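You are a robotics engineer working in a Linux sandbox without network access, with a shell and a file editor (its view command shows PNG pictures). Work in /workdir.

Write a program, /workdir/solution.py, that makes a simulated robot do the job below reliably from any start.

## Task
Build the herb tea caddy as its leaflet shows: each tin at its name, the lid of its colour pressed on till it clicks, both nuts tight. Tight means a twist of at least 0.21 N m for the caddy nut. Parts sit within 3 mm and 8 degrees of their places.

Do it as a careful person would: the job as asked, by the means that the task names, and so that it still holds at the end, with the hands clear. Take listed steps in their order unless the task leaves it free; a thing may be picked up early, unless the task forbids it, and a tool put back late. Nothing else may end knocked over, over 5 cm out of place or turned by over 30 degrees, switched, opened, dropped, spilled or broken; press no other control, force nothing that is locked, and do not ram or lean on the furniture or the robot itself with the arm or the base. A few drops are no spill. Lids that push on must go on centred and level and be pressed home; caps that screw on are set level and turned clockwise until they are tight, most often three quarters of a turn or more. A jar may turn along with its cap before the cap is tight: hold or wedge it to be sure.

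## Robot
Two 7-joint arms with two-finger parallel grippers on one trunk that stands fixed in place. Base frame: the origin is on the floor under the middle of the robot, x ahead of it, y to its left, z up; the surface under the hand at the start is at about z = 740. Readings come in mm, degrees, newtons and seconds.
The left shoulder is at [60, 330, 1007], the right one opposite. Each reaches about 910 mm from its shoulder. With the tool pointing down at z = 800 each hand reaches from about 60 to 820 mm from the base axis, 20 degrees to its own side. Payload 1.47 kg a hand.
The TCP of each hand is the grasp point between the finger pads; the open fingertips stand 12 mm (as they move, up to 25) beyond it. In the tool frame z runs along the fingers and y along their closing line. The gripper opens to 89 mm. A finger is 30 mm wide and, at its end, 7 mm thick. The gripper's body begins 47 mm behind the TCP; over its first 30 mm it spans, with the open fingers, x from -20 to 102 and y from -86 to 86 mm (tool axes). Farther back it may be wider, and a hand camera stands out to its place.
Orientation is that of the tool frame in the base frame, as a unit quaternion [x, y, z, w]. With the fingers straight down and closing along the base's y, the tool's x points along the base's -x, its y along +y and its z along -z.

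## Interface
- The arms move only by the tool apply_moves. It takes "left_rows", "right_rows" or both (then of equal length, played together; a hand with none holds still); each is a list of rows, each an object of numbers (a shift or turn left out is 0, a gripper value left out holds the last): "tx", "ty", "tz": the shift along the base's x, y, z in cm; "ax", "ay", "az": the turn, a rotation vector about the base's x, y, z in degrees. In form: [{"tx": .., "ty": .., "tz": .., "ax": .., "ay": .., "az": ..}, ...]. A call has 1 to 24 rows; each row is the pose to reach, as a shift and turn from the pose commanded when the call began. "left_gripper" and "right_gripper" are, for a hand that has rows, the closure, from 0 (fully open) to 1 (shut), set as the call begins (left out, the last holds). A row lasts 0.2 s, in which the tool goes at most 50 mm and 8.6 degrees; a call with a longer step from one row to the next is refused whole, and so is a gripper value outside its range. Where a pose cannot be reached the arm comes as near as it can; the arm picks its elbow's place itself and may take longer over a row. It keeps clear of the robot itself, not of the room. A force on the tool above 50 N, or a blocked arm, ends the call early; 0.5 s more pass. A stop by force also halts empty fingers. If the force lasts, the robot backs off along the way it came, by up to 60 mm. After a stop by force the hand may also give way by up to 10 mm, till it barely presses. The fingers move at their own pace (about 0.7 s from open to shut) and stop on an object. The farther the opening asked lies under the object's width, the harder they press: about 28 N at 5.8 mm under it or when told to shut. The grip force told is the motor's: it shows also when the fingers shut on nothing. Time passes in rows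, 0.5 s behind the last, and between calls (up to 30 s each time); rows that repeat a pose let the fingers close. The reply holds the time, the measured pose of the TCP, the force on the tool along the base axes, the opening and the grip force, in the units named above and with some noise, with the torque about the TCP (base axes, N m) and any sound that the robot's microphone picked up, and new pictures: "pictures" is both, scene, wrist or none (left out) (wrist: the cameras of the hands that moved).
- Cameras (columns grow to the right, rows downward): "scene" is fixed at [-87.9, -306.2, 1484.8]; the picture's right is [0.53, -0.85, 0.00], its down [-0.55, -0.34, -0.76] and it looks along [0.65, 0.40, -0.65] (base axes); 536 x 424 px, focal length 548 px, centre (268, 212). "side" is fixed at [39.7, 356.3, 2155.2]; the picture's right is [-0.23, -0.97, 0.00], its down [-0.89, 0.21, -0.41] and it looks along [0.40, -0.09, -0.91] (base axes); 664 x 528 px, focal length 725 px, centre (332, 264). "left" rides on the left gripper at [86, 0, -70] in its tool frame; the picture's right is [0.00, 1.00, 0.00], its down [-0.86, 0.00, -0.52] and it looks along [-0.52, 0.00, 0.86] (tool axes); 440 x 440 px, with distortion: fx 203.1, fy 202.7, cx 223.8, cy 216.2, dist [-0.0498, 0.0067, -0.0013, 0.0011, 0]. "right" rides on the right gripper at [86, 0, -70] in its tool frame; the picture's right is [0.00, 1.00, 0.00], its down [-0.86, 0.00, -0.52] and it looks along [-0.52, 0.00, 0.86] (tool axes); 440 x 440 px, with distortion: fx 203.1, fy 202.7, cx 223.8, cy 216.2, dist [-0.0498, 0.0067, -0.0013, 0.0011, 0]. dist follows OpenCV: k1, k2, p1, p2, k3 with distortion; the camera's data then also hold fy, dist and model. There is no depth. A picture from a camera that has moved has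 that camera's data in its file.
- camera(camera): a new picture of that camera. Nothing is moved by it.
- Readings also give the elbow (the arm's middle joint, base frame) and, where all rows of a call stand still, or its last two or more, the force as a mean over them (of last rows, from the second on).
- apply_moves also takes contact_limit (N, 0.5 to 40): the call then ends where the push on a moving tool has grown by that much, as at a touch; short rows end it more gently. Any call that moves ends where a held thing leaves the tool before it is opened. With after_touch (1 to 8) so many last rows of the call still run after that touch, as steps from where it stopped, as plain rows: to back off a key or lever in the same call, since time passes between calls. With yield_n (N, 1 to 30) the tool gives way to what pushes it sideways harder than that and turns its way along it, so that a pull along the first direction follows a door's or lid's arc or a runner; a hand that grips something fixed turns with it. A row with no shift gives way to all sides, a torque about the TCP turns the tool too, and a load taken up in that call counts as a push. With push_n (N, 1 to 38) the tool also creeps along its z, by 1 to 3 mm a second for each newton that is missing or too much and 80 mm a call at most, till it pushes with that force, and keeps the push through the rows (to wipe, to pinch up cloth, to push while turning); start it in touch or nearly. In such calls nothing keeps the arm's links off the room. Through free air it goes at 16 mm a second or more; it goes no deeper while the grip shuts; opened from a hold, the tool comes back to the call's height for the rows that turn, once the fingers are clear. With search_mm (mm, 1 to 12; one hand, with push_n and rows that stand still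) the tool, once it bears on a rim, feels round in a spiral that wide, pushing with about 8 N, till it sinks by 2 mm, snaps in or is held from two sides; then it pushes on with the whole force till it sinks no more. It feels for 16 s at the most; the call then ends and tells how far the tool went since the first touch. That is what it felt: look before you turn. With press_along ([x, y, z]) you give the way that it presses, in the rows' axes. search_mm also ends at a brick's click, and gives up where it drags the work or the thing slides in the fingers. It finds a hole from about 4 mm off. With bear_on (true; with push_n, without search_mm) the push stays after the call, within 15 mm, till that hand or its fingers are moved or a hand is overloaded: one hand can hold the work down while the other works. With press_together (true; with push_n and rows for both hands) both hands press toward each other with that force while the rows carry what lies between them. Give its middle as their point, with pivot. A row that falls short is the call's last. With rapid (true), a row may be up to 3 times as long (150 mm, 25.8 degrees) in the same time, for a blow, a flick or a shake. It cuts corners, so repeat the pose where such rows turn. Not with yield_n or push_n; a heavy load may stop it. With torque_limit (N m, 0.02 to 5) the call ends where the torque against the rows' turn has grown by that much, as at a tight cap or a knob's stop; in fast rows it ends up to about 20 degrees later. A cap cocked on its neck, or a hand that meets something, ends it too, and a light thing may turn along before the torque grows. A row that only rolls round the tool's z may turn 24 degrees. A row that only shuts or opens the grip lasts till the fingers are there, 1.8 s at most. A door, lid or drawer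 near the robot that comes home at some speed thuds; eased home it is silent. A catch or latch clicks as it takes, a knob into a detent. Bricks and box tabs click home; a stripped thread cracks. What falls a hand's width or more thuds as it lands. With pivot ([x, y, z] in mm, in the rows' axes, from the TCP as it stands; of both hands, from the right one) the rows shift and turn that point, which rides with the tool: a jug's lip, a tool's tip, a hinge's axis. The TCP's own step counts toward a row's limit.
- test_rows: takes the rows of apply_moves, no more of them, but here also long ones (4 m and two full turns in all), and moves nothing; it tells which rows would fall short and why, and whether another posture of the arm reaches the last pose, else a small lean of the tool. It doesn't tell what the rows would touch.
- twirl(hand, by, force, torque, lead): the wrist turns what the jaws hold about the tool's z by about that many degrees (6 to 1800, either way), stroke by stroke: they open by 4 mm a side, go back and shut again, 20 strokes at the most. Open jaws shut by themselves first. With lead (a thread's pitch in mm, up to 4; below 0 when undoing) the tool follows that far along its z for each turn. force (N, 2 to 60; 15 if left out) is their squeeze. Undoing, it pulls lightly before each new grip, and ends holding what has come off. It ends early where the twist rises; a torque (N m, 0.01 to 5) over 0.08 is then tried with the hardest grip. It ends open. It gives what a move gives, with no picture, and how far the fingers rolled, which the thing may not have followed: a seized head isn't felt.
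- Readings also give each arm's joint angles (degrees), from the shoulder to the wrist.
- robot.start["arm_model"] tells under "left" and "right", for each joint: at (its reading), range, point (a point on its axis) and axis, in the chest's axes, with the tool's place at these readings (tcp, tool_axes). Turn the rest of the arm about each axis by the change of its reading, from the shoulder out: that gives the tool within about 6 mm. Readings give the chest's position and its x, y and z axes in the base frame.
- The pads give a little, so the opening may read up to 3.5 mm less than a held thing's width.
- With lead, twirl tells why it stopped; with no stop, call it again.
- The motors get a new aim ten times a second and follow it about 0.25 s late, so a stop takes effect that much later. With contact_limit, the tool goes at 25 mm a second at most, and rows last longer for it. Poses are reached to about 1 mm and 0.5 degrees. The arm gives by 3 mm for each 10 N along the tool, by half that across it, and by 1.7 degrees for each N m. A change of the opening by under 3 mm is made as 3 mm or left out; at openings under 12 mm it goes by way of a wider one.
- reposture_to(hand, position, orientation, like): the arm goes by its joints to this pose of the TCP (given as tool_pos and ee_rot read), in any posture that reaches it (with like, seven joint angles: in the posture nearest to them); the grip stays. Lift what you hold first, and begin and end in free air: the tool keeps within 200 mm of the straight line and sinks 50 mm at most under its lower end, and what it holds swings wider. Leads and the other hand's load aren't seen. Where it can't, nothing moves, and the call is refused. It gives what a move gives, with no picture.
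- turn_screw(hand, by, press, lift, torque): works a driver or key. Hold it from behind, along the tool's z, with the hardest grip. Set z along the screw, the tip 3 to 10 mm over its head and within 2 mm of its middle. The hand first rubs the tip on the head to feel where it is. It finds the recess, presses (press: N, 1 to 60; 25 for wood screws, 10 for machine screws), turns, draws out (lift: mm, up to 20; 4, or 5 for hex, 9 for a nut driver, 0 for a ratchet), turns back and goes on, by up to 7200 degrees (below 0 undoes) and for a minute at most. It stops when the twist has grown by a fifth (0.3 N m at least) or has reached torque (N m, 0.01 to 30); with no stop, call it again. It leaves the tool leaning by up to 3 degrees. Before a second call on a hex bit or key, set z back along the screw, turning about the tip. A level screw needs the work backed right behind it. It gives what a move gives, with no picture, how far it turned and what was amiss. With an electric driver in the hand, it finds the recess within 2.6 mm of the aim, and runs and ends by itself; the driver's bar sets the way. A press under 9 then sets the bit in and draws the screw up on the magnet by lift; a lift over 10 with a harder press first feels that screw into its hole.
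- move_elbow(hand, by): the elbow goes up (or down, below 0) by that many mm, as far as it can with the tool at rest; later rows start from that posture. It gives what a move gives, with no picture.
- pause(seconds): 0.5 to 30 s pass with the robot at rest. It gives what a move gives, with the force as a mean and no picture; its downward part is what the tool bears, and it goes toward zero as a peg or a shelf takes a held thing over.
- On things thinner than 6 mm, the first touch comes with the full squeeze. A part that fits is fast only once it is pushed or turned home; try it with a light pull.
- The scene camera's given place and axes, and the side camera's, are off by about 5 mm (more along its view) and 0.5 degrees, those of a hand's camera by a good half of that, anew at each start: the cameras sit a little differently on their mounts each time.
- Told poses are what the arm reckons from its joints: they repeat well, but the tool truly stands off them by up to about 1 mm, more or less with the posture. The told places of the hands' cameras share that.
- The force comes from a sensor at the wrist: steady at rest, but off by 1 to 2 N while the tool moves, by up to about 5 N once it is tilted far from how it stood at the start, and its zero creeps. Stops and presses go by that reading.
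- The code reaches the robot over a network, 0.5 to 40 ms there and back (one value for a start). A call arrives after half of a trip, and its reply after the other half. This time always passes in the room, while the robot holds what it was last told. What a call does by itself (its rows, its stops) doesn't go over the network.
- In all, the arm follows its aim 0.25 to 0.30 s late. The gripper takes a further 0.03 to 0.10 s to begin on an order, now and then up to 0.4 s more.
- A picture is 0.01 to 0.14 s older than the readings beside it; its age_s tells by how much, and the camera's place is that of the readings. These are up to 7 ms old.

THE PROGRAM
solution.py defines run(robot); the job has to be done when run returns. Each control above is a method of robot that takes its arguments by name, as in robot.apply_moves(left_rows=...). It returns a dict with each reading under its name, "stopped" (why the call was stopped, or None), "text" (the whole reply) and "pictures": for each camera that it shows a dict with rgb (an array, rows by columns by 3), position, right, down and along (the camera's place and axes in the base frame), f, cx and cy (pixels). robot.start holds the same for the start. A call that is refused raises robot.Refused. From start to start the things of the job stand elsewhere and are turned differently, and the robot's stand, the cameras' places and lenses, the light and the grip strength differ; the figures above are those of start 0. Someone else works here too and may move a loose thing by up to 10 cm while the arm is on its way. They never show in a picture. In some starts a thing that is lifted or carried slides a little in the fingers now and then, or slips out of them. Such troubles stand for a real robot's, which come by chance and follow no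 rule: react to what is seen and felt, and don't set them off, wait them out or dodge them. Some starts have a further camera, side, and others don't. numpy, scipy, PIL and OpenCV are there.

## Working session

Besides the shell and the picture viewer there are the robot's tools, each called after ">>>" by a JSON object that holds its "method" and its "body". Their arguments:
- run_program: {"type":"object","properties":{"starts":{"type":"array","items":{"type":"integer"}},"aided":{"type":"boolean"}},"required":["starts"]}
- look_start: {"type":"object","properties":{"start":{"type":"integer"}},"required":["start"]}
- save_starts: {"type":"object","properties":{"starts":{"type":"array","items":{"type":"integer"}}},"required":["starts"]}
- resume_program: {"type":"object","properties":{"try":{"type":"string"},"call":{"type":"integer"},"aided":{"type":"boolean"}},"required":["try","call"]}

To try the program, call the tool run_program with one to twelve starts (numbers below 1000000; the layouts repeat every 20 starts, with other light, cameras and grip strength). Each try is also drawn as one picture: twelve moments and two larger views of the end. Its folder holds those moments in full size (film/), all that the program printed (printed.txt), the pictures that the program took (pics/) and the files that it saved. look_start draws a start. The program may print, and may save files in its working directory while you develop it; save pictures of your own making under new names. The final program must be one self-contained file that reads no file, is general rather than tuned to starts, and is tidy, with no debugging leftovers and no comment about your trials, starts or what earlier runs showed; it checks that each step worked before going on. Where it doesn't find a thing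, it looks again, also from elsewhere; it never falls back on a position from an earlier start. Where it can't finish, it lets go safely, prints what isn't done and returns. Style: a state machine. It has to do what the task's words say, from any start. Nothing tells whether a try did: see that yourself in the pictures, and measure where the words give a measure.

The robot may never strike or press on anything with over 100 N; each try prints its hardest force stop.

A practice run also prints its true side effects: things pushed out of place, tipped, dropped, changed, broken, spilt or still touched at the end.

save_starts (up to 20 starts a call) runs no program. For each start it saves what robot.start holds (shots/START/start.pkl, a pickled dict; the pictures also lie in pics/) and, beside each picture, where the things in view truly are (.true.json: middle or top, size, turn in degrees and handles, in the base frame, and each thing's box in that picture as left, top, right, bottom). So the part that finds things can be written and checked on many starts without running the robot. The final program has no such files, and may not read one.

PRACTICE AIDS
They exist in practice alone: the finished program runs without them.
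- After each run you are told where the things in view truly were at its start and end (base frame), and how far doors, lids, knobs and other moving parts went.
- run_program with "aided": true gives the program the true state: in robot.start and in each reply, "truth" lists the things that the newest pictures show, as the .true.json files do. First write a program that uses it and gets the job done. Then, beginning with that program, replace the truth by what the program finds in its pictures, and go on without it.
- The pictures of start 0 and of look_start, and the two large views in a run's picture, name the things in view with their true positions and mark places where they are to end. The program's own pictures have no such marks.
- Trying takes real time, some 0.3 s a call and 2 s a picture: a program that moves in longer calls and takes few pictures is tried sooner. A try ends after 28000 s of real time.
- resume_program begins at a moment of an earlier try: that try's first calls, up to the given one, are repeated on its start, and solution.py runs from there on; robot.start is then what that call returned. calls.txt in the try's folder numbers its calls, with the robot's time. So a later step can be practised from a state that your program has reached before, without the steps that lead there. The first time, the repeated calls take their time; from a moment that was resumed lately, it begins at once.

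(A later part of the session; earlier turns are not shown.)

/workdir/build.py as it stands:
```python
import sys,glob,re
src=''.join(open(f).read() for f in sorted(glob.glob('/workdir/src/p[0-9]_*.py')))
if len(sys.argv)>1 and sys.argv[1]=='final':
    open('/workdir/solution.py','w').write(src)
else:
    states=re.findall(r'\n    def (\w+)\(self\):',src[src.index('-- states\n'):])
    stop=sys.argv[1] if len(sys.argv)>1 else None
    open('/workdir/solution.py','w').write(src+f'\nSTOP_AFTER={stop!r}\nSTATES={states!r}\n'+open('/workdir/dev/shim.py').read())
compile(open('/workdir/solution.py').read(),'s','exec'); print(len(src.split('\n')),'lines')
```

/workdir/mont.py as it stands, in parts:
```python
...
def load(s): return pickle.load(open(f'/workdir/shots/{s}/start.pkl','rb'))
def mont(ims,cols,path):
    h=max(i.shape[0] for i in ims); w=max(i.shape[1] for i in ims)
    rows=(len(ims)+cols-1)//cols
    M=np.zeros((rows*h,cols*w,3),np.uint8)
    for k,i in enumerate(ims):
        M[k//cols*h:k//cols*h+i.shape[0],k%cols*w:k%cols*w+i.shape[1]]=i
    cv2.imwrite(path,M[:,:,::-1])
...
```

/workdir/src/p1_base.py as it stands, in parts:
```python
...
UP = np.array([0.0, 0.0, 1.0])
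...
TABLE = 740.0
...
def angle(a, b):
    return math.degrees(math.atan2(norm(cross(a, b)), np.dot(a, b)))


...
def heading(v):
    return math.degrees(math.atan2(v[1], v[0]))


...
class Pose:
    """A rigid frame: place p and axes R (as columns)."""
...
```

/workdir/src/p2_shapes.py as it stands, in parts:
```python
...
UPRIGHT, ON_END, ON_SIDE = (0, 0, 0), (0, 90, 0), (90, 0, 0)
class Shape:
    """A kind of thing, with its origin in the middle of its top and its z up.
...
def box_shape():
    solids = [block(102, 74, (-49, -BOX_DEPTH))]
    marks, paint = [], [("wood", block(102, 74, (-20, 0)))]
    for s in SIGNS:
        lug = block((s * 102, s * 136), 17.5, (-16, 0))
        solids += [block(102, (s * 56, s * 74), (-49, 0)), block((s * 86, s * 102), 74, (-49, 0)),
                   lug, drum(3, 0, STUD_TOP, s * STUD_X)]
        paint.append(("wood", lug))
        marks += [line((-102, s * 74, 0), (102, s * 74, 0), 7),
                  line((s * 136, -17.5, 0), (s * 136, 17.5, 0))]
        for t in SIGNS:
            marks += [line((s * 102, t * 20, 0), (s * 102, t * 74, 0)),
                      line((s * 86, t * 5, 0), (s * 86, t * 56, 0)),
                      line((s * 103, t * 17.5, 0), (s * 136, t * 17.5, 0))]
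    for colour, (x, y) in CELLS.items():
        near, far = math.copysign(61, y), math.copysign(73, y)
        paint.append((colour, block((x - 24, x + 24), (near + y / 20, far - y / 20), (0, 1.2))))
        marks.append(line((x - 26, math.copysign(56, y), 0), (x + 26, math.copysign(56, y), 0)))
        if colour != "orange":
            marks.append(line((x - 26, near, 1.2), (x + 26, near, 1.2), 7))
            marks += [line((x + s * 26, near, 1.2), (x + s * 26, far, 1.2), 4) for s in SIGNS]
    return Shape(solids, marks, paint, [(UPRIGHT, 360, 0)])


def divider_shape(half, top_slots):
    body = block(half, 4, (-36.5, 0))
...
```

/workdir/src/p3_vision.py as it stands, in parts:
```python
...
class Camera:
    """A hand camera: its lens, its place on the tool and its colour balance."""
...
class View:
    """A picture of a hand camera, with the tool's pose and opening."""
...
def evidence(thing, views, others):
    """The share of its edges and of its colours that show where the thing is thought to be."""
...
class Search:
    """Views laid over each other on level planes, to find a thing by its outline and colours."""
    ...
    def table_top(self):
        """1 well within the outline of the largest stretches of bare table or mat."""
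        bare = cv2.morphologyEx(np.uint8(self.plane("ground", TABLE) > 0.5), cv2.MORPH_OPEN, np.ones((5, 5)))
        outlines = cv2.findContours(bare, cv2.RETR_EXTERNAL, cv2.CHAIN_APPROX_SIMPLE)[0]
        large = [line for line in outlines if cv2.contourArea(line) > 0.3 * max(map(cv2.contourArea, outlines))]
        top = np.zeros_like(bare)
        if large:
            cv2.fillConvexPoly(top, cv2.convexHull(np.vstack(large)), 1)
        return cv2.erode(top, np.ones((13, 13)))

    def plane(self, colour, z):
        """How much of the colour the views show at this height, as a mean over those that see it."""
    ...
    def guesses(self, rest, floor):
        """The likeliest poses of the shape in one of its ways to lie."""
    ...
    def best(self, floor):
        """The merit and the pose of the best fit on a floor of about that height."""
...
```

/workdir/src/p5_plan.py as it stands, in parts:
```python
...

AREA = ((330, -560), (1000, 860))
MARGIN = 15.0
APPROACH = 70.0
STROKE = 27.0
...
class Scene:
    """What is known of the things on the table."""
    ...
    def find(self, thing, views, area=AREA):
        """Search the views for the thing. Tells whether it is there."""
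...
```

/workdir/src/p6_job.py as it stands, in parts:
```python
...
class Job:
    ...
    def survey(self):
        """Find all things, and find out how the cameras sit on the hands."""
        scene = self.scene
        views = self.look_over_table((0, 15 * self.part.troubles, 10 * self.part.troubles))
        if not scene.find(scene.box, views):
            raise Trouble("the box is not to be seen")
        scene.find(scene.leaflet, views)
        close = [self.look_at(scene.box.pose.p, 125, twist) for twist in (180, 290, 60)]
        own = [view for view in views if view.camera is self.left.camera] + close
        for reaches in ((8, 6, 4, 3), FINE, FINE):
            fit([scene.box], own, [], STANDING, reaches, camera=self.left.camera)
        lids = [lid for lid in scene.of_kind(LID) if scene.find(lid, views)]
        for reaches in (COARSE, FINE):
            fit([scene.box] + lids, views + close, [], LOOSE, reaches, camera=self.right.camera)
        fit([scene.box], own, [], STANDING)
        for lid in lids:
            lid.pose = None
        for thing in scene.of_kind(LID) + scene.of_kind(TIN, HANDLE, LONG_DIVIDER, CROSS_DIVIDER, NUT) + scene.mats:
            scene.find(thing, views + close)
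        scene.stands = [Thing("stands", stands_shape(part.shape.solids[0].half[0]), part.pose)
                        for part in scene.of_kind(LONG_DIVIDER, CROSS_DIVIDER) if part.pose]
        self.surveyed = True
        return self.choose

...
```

View /workdir/runs/018_start0/film.png

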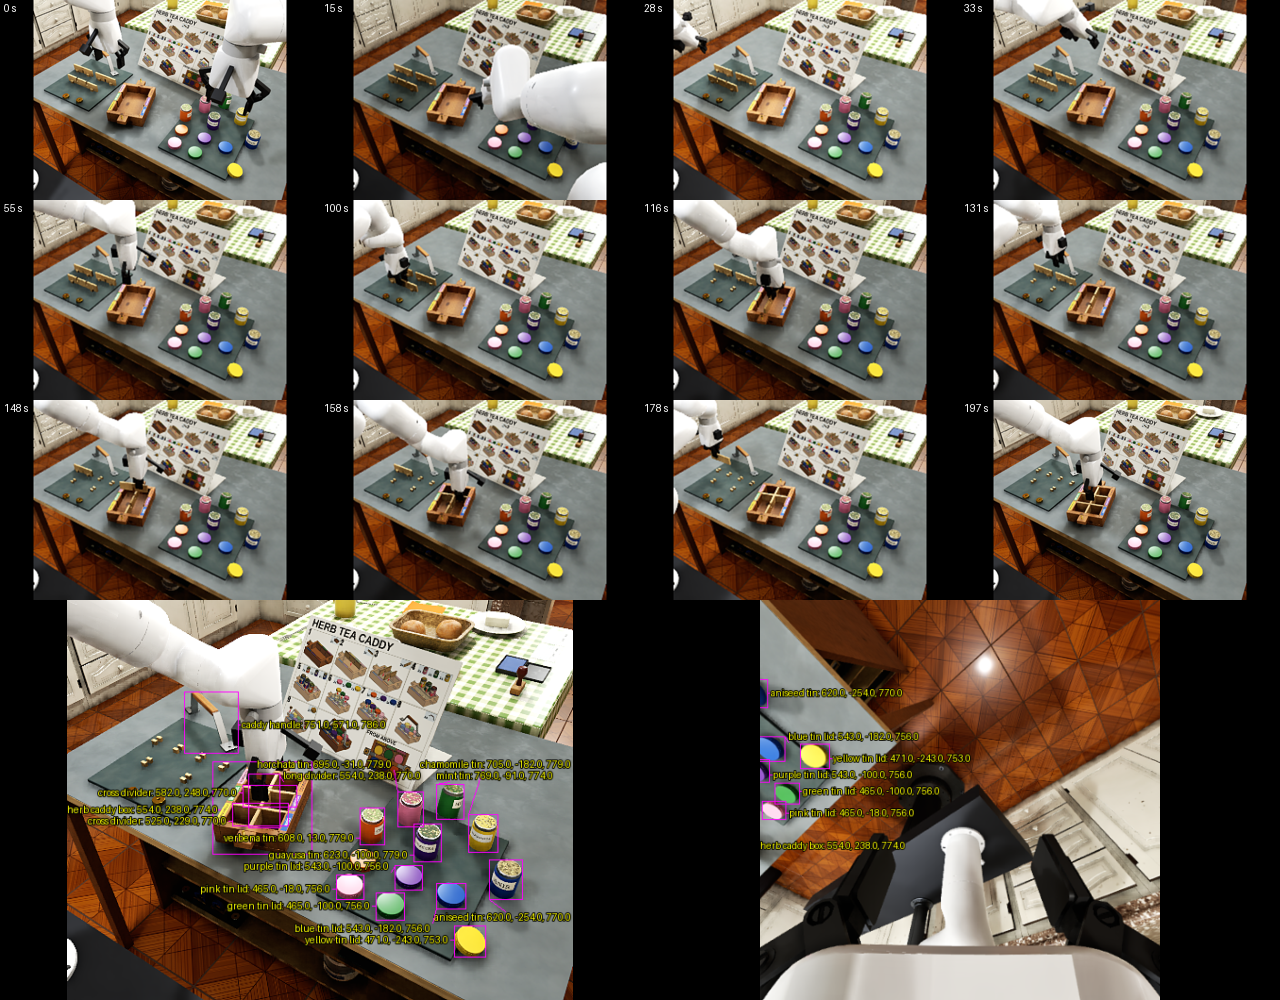

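```bash
cd /workdir && cat >> dev/off.py <<'EOF'
class Log:
    def __init__(s,run):
        run=glob.glob(f'/workdir/runs/{run}*')[0]; s.run=run; s.start=int(run.split('start')[-1])
        s.L=pickle.load(open(run+'/log.pkl','rb')); s.snaps=[e for e in s.L if e['kind']=='snap']; s.refits=[e for e in s.L if e['kind']=='refit']
        s.cams={}
        st=pickle.load(open('/workdir/shots/0/start.pkl','rb'))
        for n,c in s.snaps[-1]['cams'].items():
            cam=Camera(dict(st['pictures'][n],f=c['focal'][0],fy=c['focal'][1],cx=c['centre'][0],cy=c['centre'][1],dist=c['dist']),Pose())
            cam.mount,cam.told,cam.balance,cam.name=Pose(*c['mount']),Pose(*c['told']),c['balance'],n; s.cams[n]=cam
        s.raw={e['index']:e for e in s.L if e['kind']=='view'}; s.V={}
    def view(s,i):
        if i not in s.V:
            e=s.raw[i]; cam=s.cams[e['arm']]; P=Pose(*e['tool'])@cam.told
            s.V[i]=View(cam,dict(rgb=cv2.imdecode(e['rgb'],1),position=P.p,right=P.x,down=P.y,along=P.z),e['gap']); s.V[i].index=i
        return s.V[i]
    def survey(s):
        n=[e for e in s.snaps if e['tag']=='survey'][0]['pics']
        return [s.view(i) for i in sorted(s.raw) if i<=n]
    def scene(s,pic=None,tag=None,last=True):
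        E=[e for e in s.snaps if (pic is None or e['pics']==pic) and (tag is None or e['tag']==tag)]
        e=E[-1 if last else 0]; sc=Scene(); mats=list(sc.mats)
        for n,p,R in e['things']:
            t=mats.pop(0) if n=='mat' else [t for t in (sc.box,sc.leaflet,*sc.parts) if t.name==n][0]
            t.pose=Pose(p,R)
        return sc
def ps(P): return '[%.1f %.1f %.1f|%.0f/%.0f]' % (*P.p, heading(P.x), min(angle(P.z, UP), angle(P.z, -UP))) if P else None
EOF
cat > dev/t2.py <<'EOF'
exec(open('/workdir/dev/off.py').read())
L=Log('018'); V=L.survey(); sc=Scene(); sc.box.pose=L.scene(tag='survey').box.pose
S=Search(sc.leaflet,V[:11],[sc.box],*AREA); print(S.cell)
ims=[np.uint8(255*np.dstack([a]*3).clip(0,1)) for a in (S.table,S.plane('ground',TABLE),S.plane('tinted',775),S.plane('tinted',847))]
mont([cv2.resize(i,None,fx=4,fy=4) for i in ims],4,'/tmp/a.png') if 0 else cv2.imwrite('/tmp/a.png',np.hstack([cv2.resize(i,None,fx=4,fy=4) for i in ims]))
S.table=S.table*0+1
print([ps(p) for p in S.guesses(sc.leaflet.shape.rests[0],TABLE)]); b=S.best(TABLE); print(b[0],ps(b[1]))
EOF
cat mont.py; export OMP_NUM_THREADS=1 OPENBLAS_NUM_THREADS=1; python dev/t2.py
```

```text
import pickle,sys,cv2,numpy as np
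def load(s): return pickle.load(open(f'/workdir/shots/{s}/start.pkl','rb'))
def mont(ims,cols,path):
    h=max(i.shape[0] for i in ims); w=max(i.shape[1] for i in ims)
    rows=(len(ims)+cols-1)//cols
    M=np.zeros((rows*h,cols*w,3),np.uint8)
    for k,i in enumerate(ims):
        M[k//cols*h:k//cols*h+i.shape[0],k%cols*w:k%cols*w+i.shape[1]]=i
    cv2.imwrite(path,M[:,:,::-1])
if __name__=='__main__':
    for a in range(0,20,10):
        ims=[]
        for s in range(a,a+10):
            d=load(s); im=d['scene']['rgb'].copy() if 'scene' in d else d['pictures']['scene']['rgb'].copy()
            cv2.putText(im,str(s),(5,20),0,0.7,(255,0,0),2); ims.append(im)
        mont(ims,4,f'v/scene{a}.png')
9.225101625456492
['[689.8 786.9 745.0|90/0]', '[394.6 85.8 745.0|180/0]', '[459.2 454.8 745.0|180/0]']
0.8421052631578947 [695.0 802.0 740.2|90/0]
```

View /tmp/a.png

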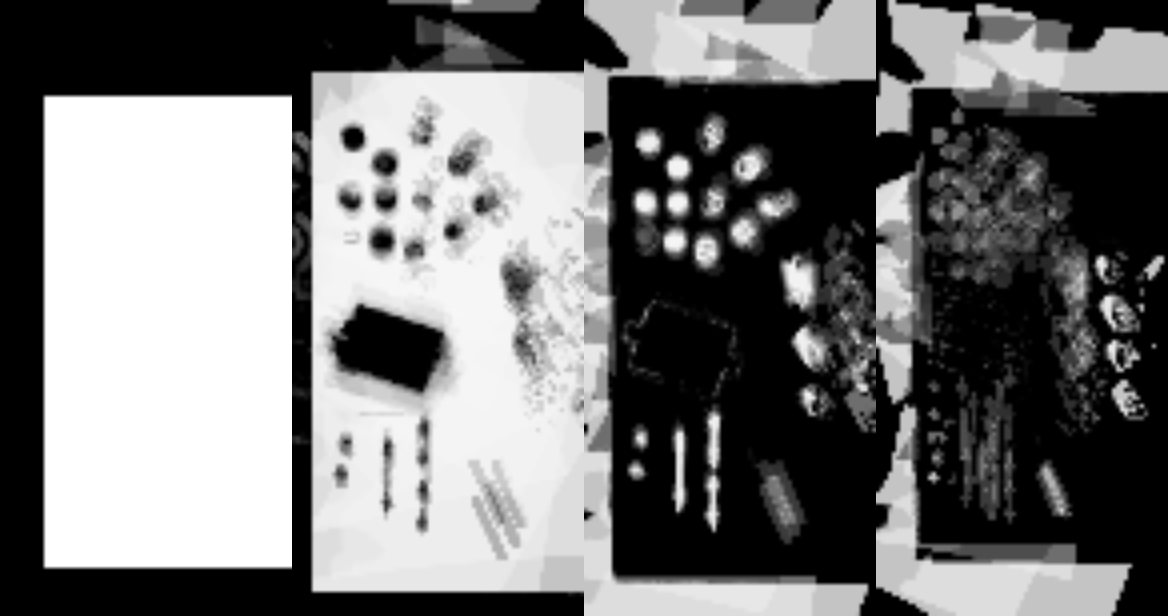

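```bash
cd /workdir && python - <<'EOF'
import re
def sub(f,a,b,n=1):
    s=open(f).read(); assert s.count(a)>=1,(f,a); open(f,'w').write(s.replace(a,b) if n==0 else s.replace(a,b,n))
sub('src/p2_shapes.py','''    return Shape(solids, marks, paint, [(UPRIGHT, 360, 0)])


def mat_shape''','''    return Shape(solids, marks, paint, [((0, 0, -40), 80, 0)])


def mat_shape''')
sub('src/p3_vision.py','return cv2.erode(top, np.ones((13, 13)))','return cv2.erode(top, np.ones([1 + 2 * round(18 / self.cell)] * 2))')
sub('src/p5_plan.py','AREA = ((330, -560), (1000, 860))\n','AREA = ((330, -560), (1000, 860))\nBACK_AREA = ((680, -330), (1100, 680))\n')
sub('src/p6_job.py','scene.find(scene.leaflet, views)','scene.find(scene.leaflet, views, BACK_AREA)')
EOF
cat > dev/sub.py <<'EOF'
def sub(f,a,b):
    f=[g for g in __import__('glob').glob('/workdir/src/p*.py')+['/workdir/dev/shim.py'] if f in g][0]
    s=open(f).read(); assert s.count(a)==1,(f,s.count(a),a); open(f,'w').write(s.replace(a,b))
EOF
cat > dev/t2.py <<'EOF'
exec(open('/workdir/dev/off.py').read())
L=Log('018'); V=L.survey(); sc=Scene(); sc.box.pose=L.scene(tag='survey').box.pose
print(sc.find(sc.leaflet,V[:11],BACK_AREA), ps(sc.leaflet.pose), evidence(sc.leaflet,V,[sc.box]))
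EOF
export OMP_NUM_THREADS=1 OPENBLAS_NUM_THREADS=1; python dev/t2.py; python build.py survey
```

```text
True [811.2 214.3 746.4|-8/0] (np.float64(0.8897795591182365), np.float32(0.61780125))
1675 lines
```

>>> {"method": "run_program", "body": {"starts": [21,22,23,24,25,26,27,28,29,30]}}

```text
start 21: the program ran to its end; ended at 58 s after 33 calls; force stops 0; side effects: none; picture: runs/019_start21/film.png
truly, at the start (base frame, mm): herb caddy box middle [559.0, 239.0, 774.0], turned -166.0 degrees; long divider middle [537.0, 510.0, 767.0], turned -88.0 degrees; cross divider middle [615.0, 585.0, 767.0], turned -88.0 degrees; cross divider middle [620.0, 441.0, 767.0], turned -88.0 degrees; chamomile tin middle [730.0, -195.0, 779.0], turned -49.0 degrees; mint tin middle [783.0, -93.0, 770.0], turned 167.0 degrees; horchata tin middle [688.0, -40.0, 779.0], turned -163.0 degrees; aniseed tin middle [642.0, -215.0, 779.0], turned -60.0 degrees; guayusa tin middle [623.0, -100.0, 779.0], turned -90.0 degrees; verbena tin middle [623.0, -18.0, 779.0], turned -90.0 degrees; caddy handle middle [702.0, 517.0, 790.0], turned -88.0 degrees; yellow tin lid middle [465.0, -243.0, 753.0], turned -74.0 degrees; green tin lid middle [465.0, -100.0, 756.0], turned -90.0 degrees; pink tin lid middle [465.0, -18.0, 756.0], turned -90.0 degrees; blue tin lid middle [544.0, -257.0, 747.0], turned 5.0 degrees; purple tin lid middle [543.0, -100.0, 756.0], turned -90.0 degrees
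truly, at the end (base frame, mm): herb caddy box middle [559.0, 239.0, 774.0], turned -166.0 degrees; long divider middle [537.0, 510.0, 767.0], turned -88.0 degrees; cross divider middle [615.0, 585.0, 767.0], turned -88.0 degrees; cross divider middle [620.0, 441.0, 767.0], turned -88.0 degrees; chamomile tin middle [730.0, -195.0, 779.0], turned -49.0 degrees; mint tin middle [783.0, -93.0, 770.0], turned 167.0 degrees; horchata tin middle [688.0, -40.0, 779.0], turned -163.0 degrees; aniseed tin middle [642.0, -215.0, 779.0], turned -60.0 degrees; guayusa tin middle [623.0, -100.0, 779.0], turned -90.0 degrees; verbena tin middle [623.0, -18.0, 779.0], turned -90.0 degrees; caddy handle middle [702.0, 517.0, 790.0], turned -88.0 degrees; yellow tin lid middle [465.0, -243.0, 753.0], turned -74.0 degrees; green tin lid middle [465.0, -100.0, 756.0], turned -90.0 degrees; pink tin lid middle [465.0, -18.0, 756.0], turned -90.0 degrees; blue tin lid middle [544.0, -257.0, 747.0], turned 5.0 degrees; purple tin lid middle [543.0, -100.0, 756.0], turned -90.0 degrees
3 [620.0 440.9 784.9|92.5/0.2] 2s
    find pink tin e0.77 c0.78 [688.5 -40.3 809.3|0.1/0.4] 3s
    find green tin e0.71 c0.75 [783.6 -93.5 800.3|-0.0/1.1] 2s
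    find yellow tin e0.68 c0.74 [731.2 -195.0 810.5|0.1/0.9] 4s
    find orange tin e0.77 c0.69 [623.2 -18.4 809.5|0.1/0.3] 5s
    find purple tin e0.70 c0.73 [623.4 -100.4 809.0|-0.5/1.1] 3s
    find blue tin e0.62 c0.83 [642.5 -215.1 809.4|-1.0/0.9] 2s
    find handle e0.88 c0.66 [702.7 515.9 830.1|92.1/0.2] 2s
    find first nut e0.85 c0.82 [496.9 470.6 762.1|0.0/0.4] 2s
    find second nut e0.80 c0.83 [467.6 412.0 761.9|0.2/0.4] 1s
    find mat e0.72 c0.56 [582.1 511.0 748.2|2.2/0.1] 3s
    find mat e0.65 c0.52 [584.2 -98.6 750.5|0.0/0.5] 3s
  CHOOSE: long divider  (call 33, pic 14, clock 58, cpu 79)
mount left [-0.   1.4  3.9] [ 0.1  0.2 -0.2]
mount right [0.8 1.7 3.1] [-0.3 -0.4 -0.1]
                                                                                                                                                                                                                                                                                                                                                                                                                                                                                                                                                                                                                                                                                                                                                                                                                                                                                                                                                                                                                                                                                                                                                                                                                                                                                                                                                                                                                                                                                                                                                            
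SUMMARY calls 33 pics 14 clock 58 cpu 79 searches 0; not done ['long divider', 'first cross divider', 'second cross divider']; troubles None

start 22: the program ran to its end; ended at 60 s after 34 calls; force stops 0; side effects: none; picture: runs/019_start22/film.png
truly, at the start (base frame, mm): herb caddy box middle [630.0, 116.0, 774.0], turned 15.0 degrees; long divider middle [590.0, 410.0, 767.0], turned -90.0 degrees; cross divider middle [670.0, 482.0, 767.0], turned -90.0 degrees; cross divider middle [670.0, 338.0, 767.0], turned -90.0 degrees; chamomile tin middle [779.0, -295.0, 779.0], turned 134.0 degrees; mint tin middle [816.0, -189.0, 774.0], turned -44.0 degrees; horchata tin middle [755.0, -118.0, 779.0], turned -90.0 degrees; aniseed tin middle [693.0, -305.0, 779.0], turned 36.0 degrees; guayusa tin middle [682.0, -225.0, 779.0], turned -144.0 degrees; verbena tin middle [673.0, -118.0, 779.0], turned -90.0 degrees; caddy handle middle [789.0, 494.0, 781.0], turned -48.0 degrees; yellow tin lid middle [468.0, -331.0, 752.0], turned 1.0 degrees; green tin lid middle [515.0, -200.0, 756.0], turned -90.0 degrees; pink tin lid middle [515.0, -118.0, 756.0], turned -90.0 degrees; blue tin lid middle [582.0, -336.0, 754.0], turned 85.0 degrees; purple tin lid middle [593.0, -200.0, 756.0], turned -90.0 degrees
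truly, at the end (base frame, mm): herb caddy box middle [630.0, 116.0, 774.0], turned 15.0 degrees; long divider middle [590.0, 410.0, 767.0], turned -90.0 degrees; cross divider middle [670.0, 482.0, 767.0], turned -90.0 degrees; cross divider middle [670.0, 338.0, 767.0], turned -90.0 degrees; chamomile tin middle [779.0, -295.0, 779.0], turned 134.0 degrees; mint tin middle [816.0, -189.0, 774.0], turned -44.0 degrees; horchata tin middle [755.0, -118.0, 779.0], turned -90.0 degrees; aniseed tin middle [693.0, -305.0, 779.0], turned 36.0 degrees; guayusa tin middle [682.0, -225.0, 779.0], turned -144.0 degrees; verbena tin middle [673.0, -118.0, 779.0], turned -90.0 degrees; caddy handle middle [789.0, 494.0, 781.0], turned -48.0 degrees; yellow tin lid middle [468.0, -331.0, 752.0], turned 1.0 degrees; green tin lid middle [515.0, -200.0, 756.0], turned -90.0 degrees; pink tin lid middle [515.0, -118.0, 756.0], turned -90.0 degrees; blue tin lid middle [582.0, -336.0, 754.0], turned 85.0 degrees; purple tin lid middle [593.0, -200.0, 756.0], turned -90.0 degrees
338.5 785.5|90.1/0.7] 2s
    find pink tin e0.80 c0.88 [756.3 -117.6 810.9|0.2/0.3] 4s
    find green tin e0.81 c0.88 [825.4 -189.8 803.7|0.0/14.4] 2s
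    find yellow tin e0.55 c0.68 [769.7 -287.8 811.6|19.4/13.0] 8s
    find orange tin e0.53 c0.70 [675.9 -126.8 808.2|0.8/10.2] 19s
    find purple tin e0.80 c0.81 [683.1 -225.0 809.4|2.0/0.3] 2s
    find blue tin e0.74 c0.88 [694.5 -305.9 808.3|-0.1/0.4] 1s
    find handle e0.91 c0.61 [789.6 494.9 821.9|131.7/0.2] 1s
    find first nut e0.87 c0.80 [482.3 433.6 762.9|0.0/0.4] 1s
    find second nut e0.85 c0.73 [496.5 354.6 762.9|-0.0/0.2] 1s
    find mat e0.88 c0.60 [635.0 409.8 749.2|0.1/0.2] 2s
    find mat e0.77 c0.69 [634.8 -197.7 750.6|0.2/0.6] 2s
  CHOOSE: long divider  (call 34, pic 14, clock 60, cpu 90)
mount left [ 1.5  2.2 -2.3] [ 0.2 -0.2 -0. ]
mount right [0.5 1.4 1.6] [ 0.1 -0.1 -0.1]
                                                                                                                                                                                                                                                                                                                                                                                                                                                                                                                                                                                                                                                                                                                                                                                                                                                                                                                                                                                                                                                                                                                                                                                                                                                                                                                                                                                                                                                                                                                                                            
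SUMMARY calls 34 pics 14 clock 60 cpu 90 searches 0; not done ['long divider', 'first cross divider', 'second cross divider']; troubles None

start 23: the program ran to its end; ended at 60 s after 33 calls; force stops 0; side effects: none; picture: runs/019_start23/film.png
truly, at the start (base frame, mm): herb caddy box middle [557.0, 243.0, 774.0], turned 169.0 degrees; long divider middle [530.0, 509.0, 767.0], turned -91.0 degrees; cross divider middle [611.0, 580.0, 767.0], turned -91.0 degrees; cross divider middle [609.0, 436.0, 767.0], turned -91.0 degrees; chamomile tin middle [767.0, -189.0, 774.0], turned -6.0 degrees; mint tin middle [762.0, -96.0, 775.0], turned -127.0 degrees; horchata tin middle [728.0, 16.0, 779.0], turned 92.0 degrees; aniseed tin middle [623.0, -160.0, 779.0], turned 176.0 degrees; guayusa tin middle [623.0, -100.0, 779.0], turned -90.0 degrees; verbena tin middle [623.0, -18.0, 779.0], turned -90.0 degrees; caddy handle middle [722.0, 578.0, 781.0], turned 114.0 degrees; yellow tin lid middle [410.0, -222.0, 752.0], turned 58.0 degrees; green tin lid middle [465.0, -131.0, 756.0], turned 22.0 degrees; pink tin lid middle [465.0, -18.0, 756.0], turned -90.0 degrees; blue tin lid middle [546.0, -226.0, 756.0], turned 155.0 degrees; purple tin lid middle [543.0, -100.0, 756.0], turned -90.0 degrees
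truly, at the end (base frame, mm): herb caddy box middle [557.0, 243.0, 774.0], turned 169.0 degrees; long divider middle [530.0, 509.0, 767.0], turned -91.0 degrees; cross divider middle [611.0, 580.0, 767.0], turned -91.0 degrees; cross divider middle [609.0, 436.0, 767.0], turned -91.0 degrees; chamomile tin middle [767.0, -189.0, 774.0], turned -6.0 degrees; mint tin middle [762.0, -96.0, 775.0], turned -127.0 degrees; horchata tin middle [728.0, 16.0, 779.0], turned 92.0 degrees; aniseed tin middle [623.0, -160.0, 779.0], turned 176.0 degrees; guayusa tin middle [623.0, -100.0, 779.0], turned -90.0 degrees; verbena tin middle [623.0, -18.0, 779.0], turned -90.0 degrees; caddy handle middle [722.0, 578.0, 781.0], turned 114.0 degrees; yellow tin lid middle [410.0, -222.0, 752.0], turned 58.0 degrees; green tin lid middle [465.0, -131.0, 756.0], turned 22.0 degrees; pink tin lid middle [465.0, -18.0, 756.0], turned -90.0 degrees; blue tin lid middle [546.0, -226.0, 756.0], turned 155.0 degrees; purple tin lid middle [543.0, -100.0, 756.0], turned -90.0 degrees
 434.8 785.7|89.1/0.3] 2s
    find pink tin e0.77 c0.87 [727.6 15.7 809.9|-0.2/0.1] 3s
    find green tin e0.75 c0.83 [770.2 -96.7 805.1|-0.0/17.1] 4s
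    find yellow tin e0.69 c0.77 [774.1 -188.8 804.7|1.8/14.3] 3s
    find orange tin e0.72 c0.69 [622.2 -18.5 809.5|0.1/0.7] 4s
    find purple tin e0.72 c0.72 [622.6 -100.6 809.1|-0.2/0.5] 2s
    find blue tin e0.69 c0.83 [622.9 -160.5 808.2|-0.1/1.1] 2s
    find handle e0.89 c0.60 [722.2 576.6 821.8|113.6/0.1] 2s
    find first nut e0.85 c0.82 [450.6 503.5 762.1|0.0/0.3] 1s
    find second nut e0.83 c0.81 [455.1 414.2 762.9|0.0/0.4] 1s
    find mat e0.81 c0.58 [574.1 507.1 749.0|-0.9/0.1] 3s
    find mat e0.72 c0.63 [583.8 -99.0 750.1|-0.0/0.5] 3s
  CHOOSE: long divider  (call 33, pic 14, clock 60, cpu 74)
mount left [-2.4  3.1 -3.7] [-0.1  0.2 -0. ]
mount right [ 3.8  1.  -6.9] [-0.1 -0.   0.2]
                                                                                                                                                                                                                                                                                                                                                                                                                                                                                                                                                                                                                                                                                                                                                                                                                                                                                                                                                                                                                                                                                                                                                                                                                                                                                                                                                                                                                                                                                                                                                            
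SUMMARY calls 33 pics 14 clock 60 cpu 74 searches 0; not done ['long divider', 'first cross divider', 'second cross divider']; troubles None

start 24: the program ran to its end; ended at 59 s after 33 calls; force stops 0; side effects: none; picture: runs/019_start24/film.png
truly, at the start (base frame, mm): herb caddy box middle [553.0, 211.0, 774.0], turned 171.0 degrees; long divider middle [539.0, 565.0, 767.0], turned -92.0 degrees; cross divider middle [621.0, 634.0, 767.0], turned -92.0 degrees; cross divider middle [617.0, 490.0, 767.0], turned -92.0 degrees; chamomile tin middle [705.0, -132.0, 779.0], turned -90.0 degrees; mint tin middle [779.0, -68.0, 770.0], turned -38.0 degrees; horchata tin middle [705.0, 32.0, 779.0], turned -90.0 degrees; aniseed tin middle [623.0, -132.0, 779.0], turned -90.0 degrees; guayusa tin middle [623.0, -50.0, 779.0], turned -90.0 degrees; verbena tin middle [627.0, 55.0, 779.0], turned 92.0 degrees; caddy handle middle [714.0, 624.0, 786.0], turned -75.0 degrees; yellow tin lid middle [421.0, -200.0, 751.0], turned -127.0 degrees; green tin lid middle [465.0, -50.0, 756.0], turned -90.0 degrees; pink tin lid middle [465.0, 32.0, 756.0], turned -90.0 degrees; blue tin lid middle [545.0, -165.0, 756.0], turned -143.0 degrees; purple tin lid middle [545.0, -75.0, 756.0], turned -24.0 degrees
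truly, at the end (base frame, mm): herb caddy box middle [553.0, 211.0, 774.0], turned 171.0 degrees; long divider middle [539.0, 565.0, 767.0], turned -92.0 degrees; cross divider middle [621.0, 634.0, 767.0], turned -92.0 degrees; cross divider middle [617.0, 490.0, 767.0], turned -92.0 degrees; chamomile tin middle [705.0, -132.0, 779.0], turned -90.0 degrees; mint tin middle [779.0, -68.0, 770.0], turned -38.0 degrees; horchata tin middle [705.0, 32.0, 779.0], turned -90.0 degrees; aniseed tin middle [623.0, -132.0, 779.0], turned -90.0 degrees; guayusa tin middle [623.0, -50.0, 779.0], turned -90.0 degrees; verbena tin middle [627.0, 55.0, 779.0], turned 92.0 degrees; caddy handle middle [714.0, 624.0, 786.0], turned -75.0 degrees; yellow tin lid middle [421.0, -200.0, 751.0], turned -127.0 degrees; green tin lid middle [465.0, -50.0, 756.0], turned -90.0 degrees; pink tin lid middle [465.0, 32.0, 756.0], turned -90.0 degrees; blue tin lid middle [545.0, -165.0, 756.0], turned -143.0 degrees; purple tin lid middle [545.0, -75.0, 756.0], turned -24.0 degrees
94 [622.6 632.9 786.6|88.1/0.1] 1s
    find pink tin e0.75 c0.81 [705.1 31.2 810.4|0.0/0.2] 3s
    find green tin e0.70 c0.73 [778.3 -68.7 802.3|0.8/1.1] 2s
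    find yellow tin e0.71 c0.74 [705.5 -133.1 811.7|0.0/0.9] 3s
    find orange tin e0.75 c0.71 [627.3 54.2 810.1|0.1/0.4] 4s
    find purple tin e0.78 c0.73 [622.7 -51.0 809.8|0.0/0.2] 3s
    find blue tin e0.75 c0.82 [622.7 -133.0 809.7|-0.4/0.1] 2s
    find handle e0.84 c0.65 [715.2 623.2 827.1|104.7/1.8] 1s
    find first nut e0.79 c0.81 [439.1 504.8 762.2|-0.0/0.2] 1s
    find second nut e0.81 c0.75 [430.6 582.4 761.9|0.0/0.2] 1s
    find mat e0.80 c0.63 [584.8 561.2 749.0|-1.9/0.2] 2s
    find mat e0.63 c0.57 [584.6 -49.6 750.5|-0.0/0.4] 2s
  CHOOSE: long divider  (call 33, pic 14, clock 59, cpu 81)
mount left [-1.   2.5 -4.6] [ 0.1  0.1 -0.4]
mount right [0.8 5.7 5.7] [-0.1  0.1  0. ]
                                                                                                                                                                                                                                                                                                                                                                                                                                                                                                                                                                                                                                                                                                                                                                                                                                                                                                                                                                                                                                                                                                                                                                                                                                                                                                                                                                                                                                                                                                                                                            
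SUMMARY calls 33 pics 14 clock 59 cpu 81 searches 0; not done ['long divider', 'first cross divider', 'second cross divider']; troubles None

start 25: the program ran to its end; ended at 57 s after 33 calls; force stops 0; side effects: none; picture: runs/019_start25/film.png
truly, at the start (base frame, mm): herb caddy box middle [575.0, 186.0, 774.0], turned 153.0 degrees; long divider middle [533.0, 510.0, 767.0], turned -90.0 degrees; cross divider middle [613.0, 581.0, 767.0], turned -90.0 degrees; cross divider middle [612.0, 437.0, 767.0], turned -90.0 degrees; chamomile tin middle [786.0, -178.0, 763.0], turned -84.0 degrees; mint tin middle [737.0, -103.0, 779.0], turned -134.0 degrees; horchata tin middle [705.0, -18.0, 779.0], turned -90.0 degrees; aniseed tin middle [623.0, -213.0, 779.0], turned -91.0 degrees; guayusa tin middle [623.0, -100.0, 779.0], turned -90.0 degrees; verbena tin middle [638.0, -5.0, 779.0], turned -60.0 degrees; caddy handle middle [698.0, 509.0, 790.0], turned -90.0 degrees; yellow tin lid middle [425.0, -243.0, 752.0], turned -64.0 degrees; green tin lid middle [465.0, -100.0, 756.0], turned -90.0 degrees; pink tin lid middle [465.0, -18.0, 756.0], turned -90.0 degrees; blue tin lid middle [553.0, -218.0, 756.0], turned -104.0 degrees; purple tin lid middle [543.0, -100.0, 756.0], turned -90.0 degrees
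truly, at the end (base frame, mm): herb caddy box middle [575.0, 186.0, 774.0], turned 153.0 degrees; long divider middle [533.0, 510.0, 767.0], turned -90.0 degrees; cross divider middle [613.0, 581.0, 767.0], turned -90.0 degrees; cross divider middle [612.0, 437.0, 767.0], turned -90.0 degrees; chamomile tin middle [786.0, -178.0, 763.0], turned -84.0 degrees; mint tin middle [737.0, -103.0, 779.0], turned -134.0 degrees; horchata tin middle [705.0, -18.0, 779.0], turned -90.0 degrees; aniseed tin middle [623.0, -213.0, 779.0], turned -91.0 degrees; guayusa tin middle [623.0, -100.0, 779.0], turned -90.0 degrees; verbena tin middle [638.0, -5.0, 779.0], turned -60.0 degrees; caddy handle middle [698.0, 509.0, 790.0], turned -90.0 degrees; yellow tin lid middle [425.0, -243.0, 752.0], turned -64.0 degrees; green tin lid middle [465.0, -100.0, 756.0], turned -90.0 degrees; pink tin lid middle [465.0, -18.0, 756.0], turned -90.0 degrees; blue tin lid middle [553.0, -218.0, 756.0], turned -104.0 degrees; purple tin lid middle [543.0, -100.0, 756.0], turned -90.0 degrees
2.5 437.9 786.2|89.7/0.1] 2s
    find pink tin e0.81 c0.78 [705.1 -16.9 810.4|0.0/0.4] 3s
    find green tin e0.69 c0.76 [737.1 -102.1 810.5|-0.6/0.5] 2s
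    find yellow tin e0.76 c0.76 [815.7 -173.8 765.5|5.7/89.0] 6s
    find orange tin e0.78 c0.70 [637.9 -3.9 809.9|0.1/0.5] 5s
    find purple tin e0.77 c0.79 [623.0 -99.2 810.1|-0.3/0.0] 3s
    find blue tin e0.70 c0.86 [623.1 -212.4 809.9|0.2/0.2] 2s
    find handle e0.91 c0.69 [698.0 509.3 831.3|89.7/0.2] 2s
    find first nut e0.83 c0.75 [430.8 511.0 762.6|-0.0/0.1] 1s
    find second nut e0.81 c0.79 [482.6 470.7 762.6|-0.1/0.6] 1s
    find mat e0.85 c0.66 [577.4 509.8 749.1|-0.4/0.2] 2s
    find mat e0.67 c0.63 [583.4 -97.3 750.9|0.2/0.5] 3s
  CHOOSE: long divider  (call 33, pic 14, clock 57, cpu 82)
mount left [-1.6  0.2 -3. ] [-0.1  0.   0.1]
mount right [ 0.8  1.5 -4.3] [-0.3 -0.2  0.3]
                                                                                                                                                                                                                                                                                                                                                                                                                                                                                                                                                                                                                                                                                                                                                                                                                                                                                                                                                                                                                                                                                                                                                                                                                                                                                                                                                                                                                                                                                                                                                            
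SUMMARY calls 33 pics 14 clock 57 cpu 82 searches 0; not done ['long divider', 'first cross divider', 'second cross divider']; troubles None

start 26: the program ran to its end; ended at 58 s after 33 calls; force stops 0; side effects: none; picture: runs/019_start26/film.png
truly, at the start (base frame, mm): herb caddy box middle [612.0, 166.0, 774.0], turned -15.0 degrees; long divider middle [590.0, 510.0, 767.0], turned -90.0 degrees; cross divider middle [670.0, 582.0, 767.0], turned -90.0 degrees; cross divider middle [670.0, 438.0, 767.0], turned -90.0 degrees; chamomile tin middle [830.0, -181.0, 770.0], turned -95.0 degrees; mint tin middle [834.0, -60.0, 770.0], turned 107.0 degrees; horchata tin middle [755.0, -18.0, 779.0], turned -90.0 degrees; aniseed tin middle [667.0, -270.0, 763.0], turned -179.0 degrees; guayusa tin middle [663.0, -111.0, 779.0], turned -135.0 degrees; verbena tin middle [685.0, -3.0, 779.0], turned 96.0 degrees; caddy handle middle [755.0, 587.0, 786.0], turned -70.0 degrees; yellow tin lid middle [515.0, -182.0, 756.0], turned -90.0 degrees; green tin lid middle [515.0, -100.0, 756.0], turned -90.0 degrees; pink tin lid middle [515.0, -18.0, 756.0], turned -90.0 degrees; blue tin lid middle [593.0, -182.0, 756.0], turned -90.0 degrees; purple tin lid middle [593.0, -100.0, 756.0], turned -90.0 degrees
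truly, at the end (base frame, mm): herb caddy box middle [612.0, 166.0, 774.0], turned -15.0 degrees; long divider middle [590.0, 510.0, 767.0], turned -90.0 degrees; cross divider middle [670.0, 582.0, 767.0], turned -90.0 degrees; cross divider middle [670.0, 438.0, 767.0], turned -90.0 degrees; chamomile tin middle [830.0, -181.0, 770.0], turned -95.0 degrees; mint tin middle [834.0, -60.0, 770.0], turned 107.0 degrees; horchata tin middle [755.0, -18.0, 779.0], turned -90.0 degrees; aniseed tin middle [667.0, -270.0, 763.0], turned -179.0 degrees; guayusa tin middle [663.0, -111.0, 779.0], turned -135.0 degrees; verbena tin middle [685.0, -3.0, 779.0], turned 96.0 degrees; caddy handle middle [755.0, 587.0, 786.0], turned -70.0 degrees; yellow tin lid middle [515.0, -182.0, 756.0], turned -90.0 degrees; green tin lid middle [515.0, -100.0, 756.0], turned -90.0 degrees; pink tin lid middle [515.0, -18.0, 756.0], turned -90.0 degrees; blue tin lid middle [593.0, -182.0, 756.0], turned -90.0 degrees; purple tin lid middle [593.0, -100.0, 756.0], turned -90.0 degrees
.5 583.1 785.3|90.0/0.7] 1s
    find pink tin e0.82 c0.79 [755.7 -16.9 809.6|-0.0/0.4] 3s
    find green tin e0.83 c0.79 [834.7 -59.5 800.7|0.0/0.7] 2s
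    find yellow tin e0.75 c0.71 [831.4 -180.1 801.7|1.4/0.3] 2s
    find orange tin e0.78 c0.69 [685.9 -2.2 809.2|0.0/0.4] 4s
    find purple tin e0.79 c0.79 [663.6 -110.3 809.3|-0.0/0.3] 4s
    find blue tin e0.72 c0.65 [668.0 -300.4 763.0|-88.4/89.4] 5s
    find handle e0.91 c0.61 [755.7 588.7 827.0|110.1/2.0] 1s
    find first nut e0.86 c0.81 [517.3 416.3 762.5|0.0/0.6] 2s
    find second nut e0.84 c0.80 [547.5 485.1 762.4|0.1/0.5] 1s
    find mat e0.85 c0.69 [634.6 511.1 748.7|-0.0/0.2] 2s
    find mat e0.71 c0.66 [634.4 -97.5 750.5|0.0/0.8] 3s
  CHOOSE: long divider  (call 33, pic 14, clock 58, cpu 83)
mount left [ 0.4  2.4 -4.5] [ 0.1 -0.1 -0.1]
mount right [-0.2 -1.7  5.9] [ 0.  -0.   0.2]
                                                                                                                                                                                                                                                                                                                                                                                                                                                                                                                                                                                                                                                                                                                                                                                                                                                                                                                                                                                                                                                                                                                                                                                                                                                                                                                                                                                                                                                                                                                                                            
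SUMMARY calls 33 pics 14 clock 58 cpu 83 searches 0; not done ['long divider', 'first cross divider', 'second cross divider']; troubles None

start 27: the program ran to its end; ended at 58 s after 34 calls; force stops 0; side effects: none; picture: runs/019_start27/film.png
truly, at the start (base frame, mm): herb caddy box middle [623.0, 293.0, 774.0], turned -89.0 degrees; long divider middle [586.0, 608.0, 767.0], turned -93.0 degrees; cross divider middle [669.0, 676.0, 767.0], turned -93.0 degrees; cross divider middle [663.0, 532.0, 767.0], turned -93.0 degrees; chamomile tin middle [757.0, -92.0, 779.0], turned 96.0 degrees; mint tin middle [818.0, 3.0, 770.0], turned 63.0 degrees; horchata tin middle [775.0, 100.0, 779.0], turned -81.0 degrees; aniseed tin middle [673.0, -82.0, 779.0], turned -90.0 degrees; guayusa tin middle [673.0, 0.0, 779.0], turned -90.0 degrees; verbena tin middle [695.0, 80.0, 779.0], turned 166.0 degrees; caddy handle middle [716.0, 629.0, 790.0], turned 93.0 degrees; yellow tin lid middle [509.0, -71.0, 756.0], turned 160.0 degrees; green tin lid middle [515.0, 0.0, 756.0], turned -90.0 degrees; pink tin lid middle [515.0, 82.0, 756.0], turned -90.0 degrees; blue tin lid middle [551.0, -164.0, 747.0], turned 97.0 degrees; purple tin lid middle [593.0, 0.0, 756.0], turned -90.0 degrees
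truly, at the end (base frame, mm): herb caddy box middle [623.0, 293.0, 774.0], turned -89.0 degrees; long divider middle [586.0, 608.0, 767.0], turned -93.0 degrees; cross divider middle [669.0, 676.0, 767.0], turned -93.0 degrees; cross divider middle [663.0, 532.0, 767.0], turned -93.0 degrees; chamomile tin middle [757.0, -92.0, 779.0], turned 96.0 degrees; mint tin middle [818.0, 3.0, 770.0], turned 63.0 degrees; horchata tin middle [775.0, 100.0, 779.0], turned -81.0 degrees; aniseed tin middle [673.0, -82.0, 779.0], turned -90.0 degrees; guayusa tin middle [673.0, 0.0, 779.0], turned -90.0 degrees; verbena tin middle [695.0, 80.0, 779.0], turned 166.0 degrees; caddy handle middle [716.0, 629.0, 790.0], turned 93.0 degrees; yellow tin lid middle [509.0, -71.0, 756.0], turned 160.0 degrees; green tin lid middle [515.0, 0.0, 756.0], turned -90.0 degrees; pink tin lid middle [515.0, 82.0, 756.0], turned -90.0 degrees; blue tin lid middle [551.0, -164.0, 747.0], turned 97.0 degrees; purple tin lid middle [593.0, 0.0, 756.0], turned -90.0 degrees
0 c0.93 [670.2 675.1 785.2|87.4/0.2] 1s
    find pink tin e0.81 c0.87 [775.9 99.2 810.4|-0.1/0.3] 3s
    find green tin e0.78 c0.78 [818.9 2.4 800.7|0.0/0.6] 3s
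    find yellow tin e0.75 c0.77 [758.6 -92.6 810.1|0.0/0.9] 4s
    find orange tin e0.81 c0.70 [696.0 79.1 809.7|-0.0/0.5] 4s
    find purple tin e0.75 c0.68 [673.8 -1.1 809.2|0.5/0.3] 3s
    find blue tin e0.75 c0.83 [673.9 -83.3 809.1|-0.5/0.1] 3s
    find handle e0.90 c0.71 [717.6 628.1 830.5|93.4/0.0] 2s
    find first nut e0.88 c0.81 [501.0 509.5 762.1|0.1/0.4] 1s
    find second nut e0.86 c0.74 [544.0 593.8 762.3|0.0/0.6] 1s
    find mat e0.89 c0.54 [631.5 604.4 748.6|-2.6/0.2] 2s
    find mat e0.58 c0.63 [634.2 0.7 750.1|0.2/0.6] 3s
  CHOOSE: long divider  (call 34, pic 14, clock 58, cpu 80)
mount left [-0.8 -0.1 -5.1] [-0.2 -0.1 -0. ]
mount right [ 0.4  2.4 -5.1] [ 0.3 -0.2  0.1]
                                                                                                                                                                                                                                                                                                                                                                                                                                                                                                                                                                                                                                                                                                                                                                                                                                                                                                                                                                                                                                                                                                                                                                                                                                                                                                                                                                                                                                                                                                                                                            
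SUMMARY calls 34 pics 14 clock 58 cpu 80 searches 0; not done ['long divider', 'first cross divider', 'second cross divider']; troubles None

start 28: the program ran to its end; ended at 61 s after 34 calls; force stops 0; side effects: none; picture: runs/019_start28/film.png
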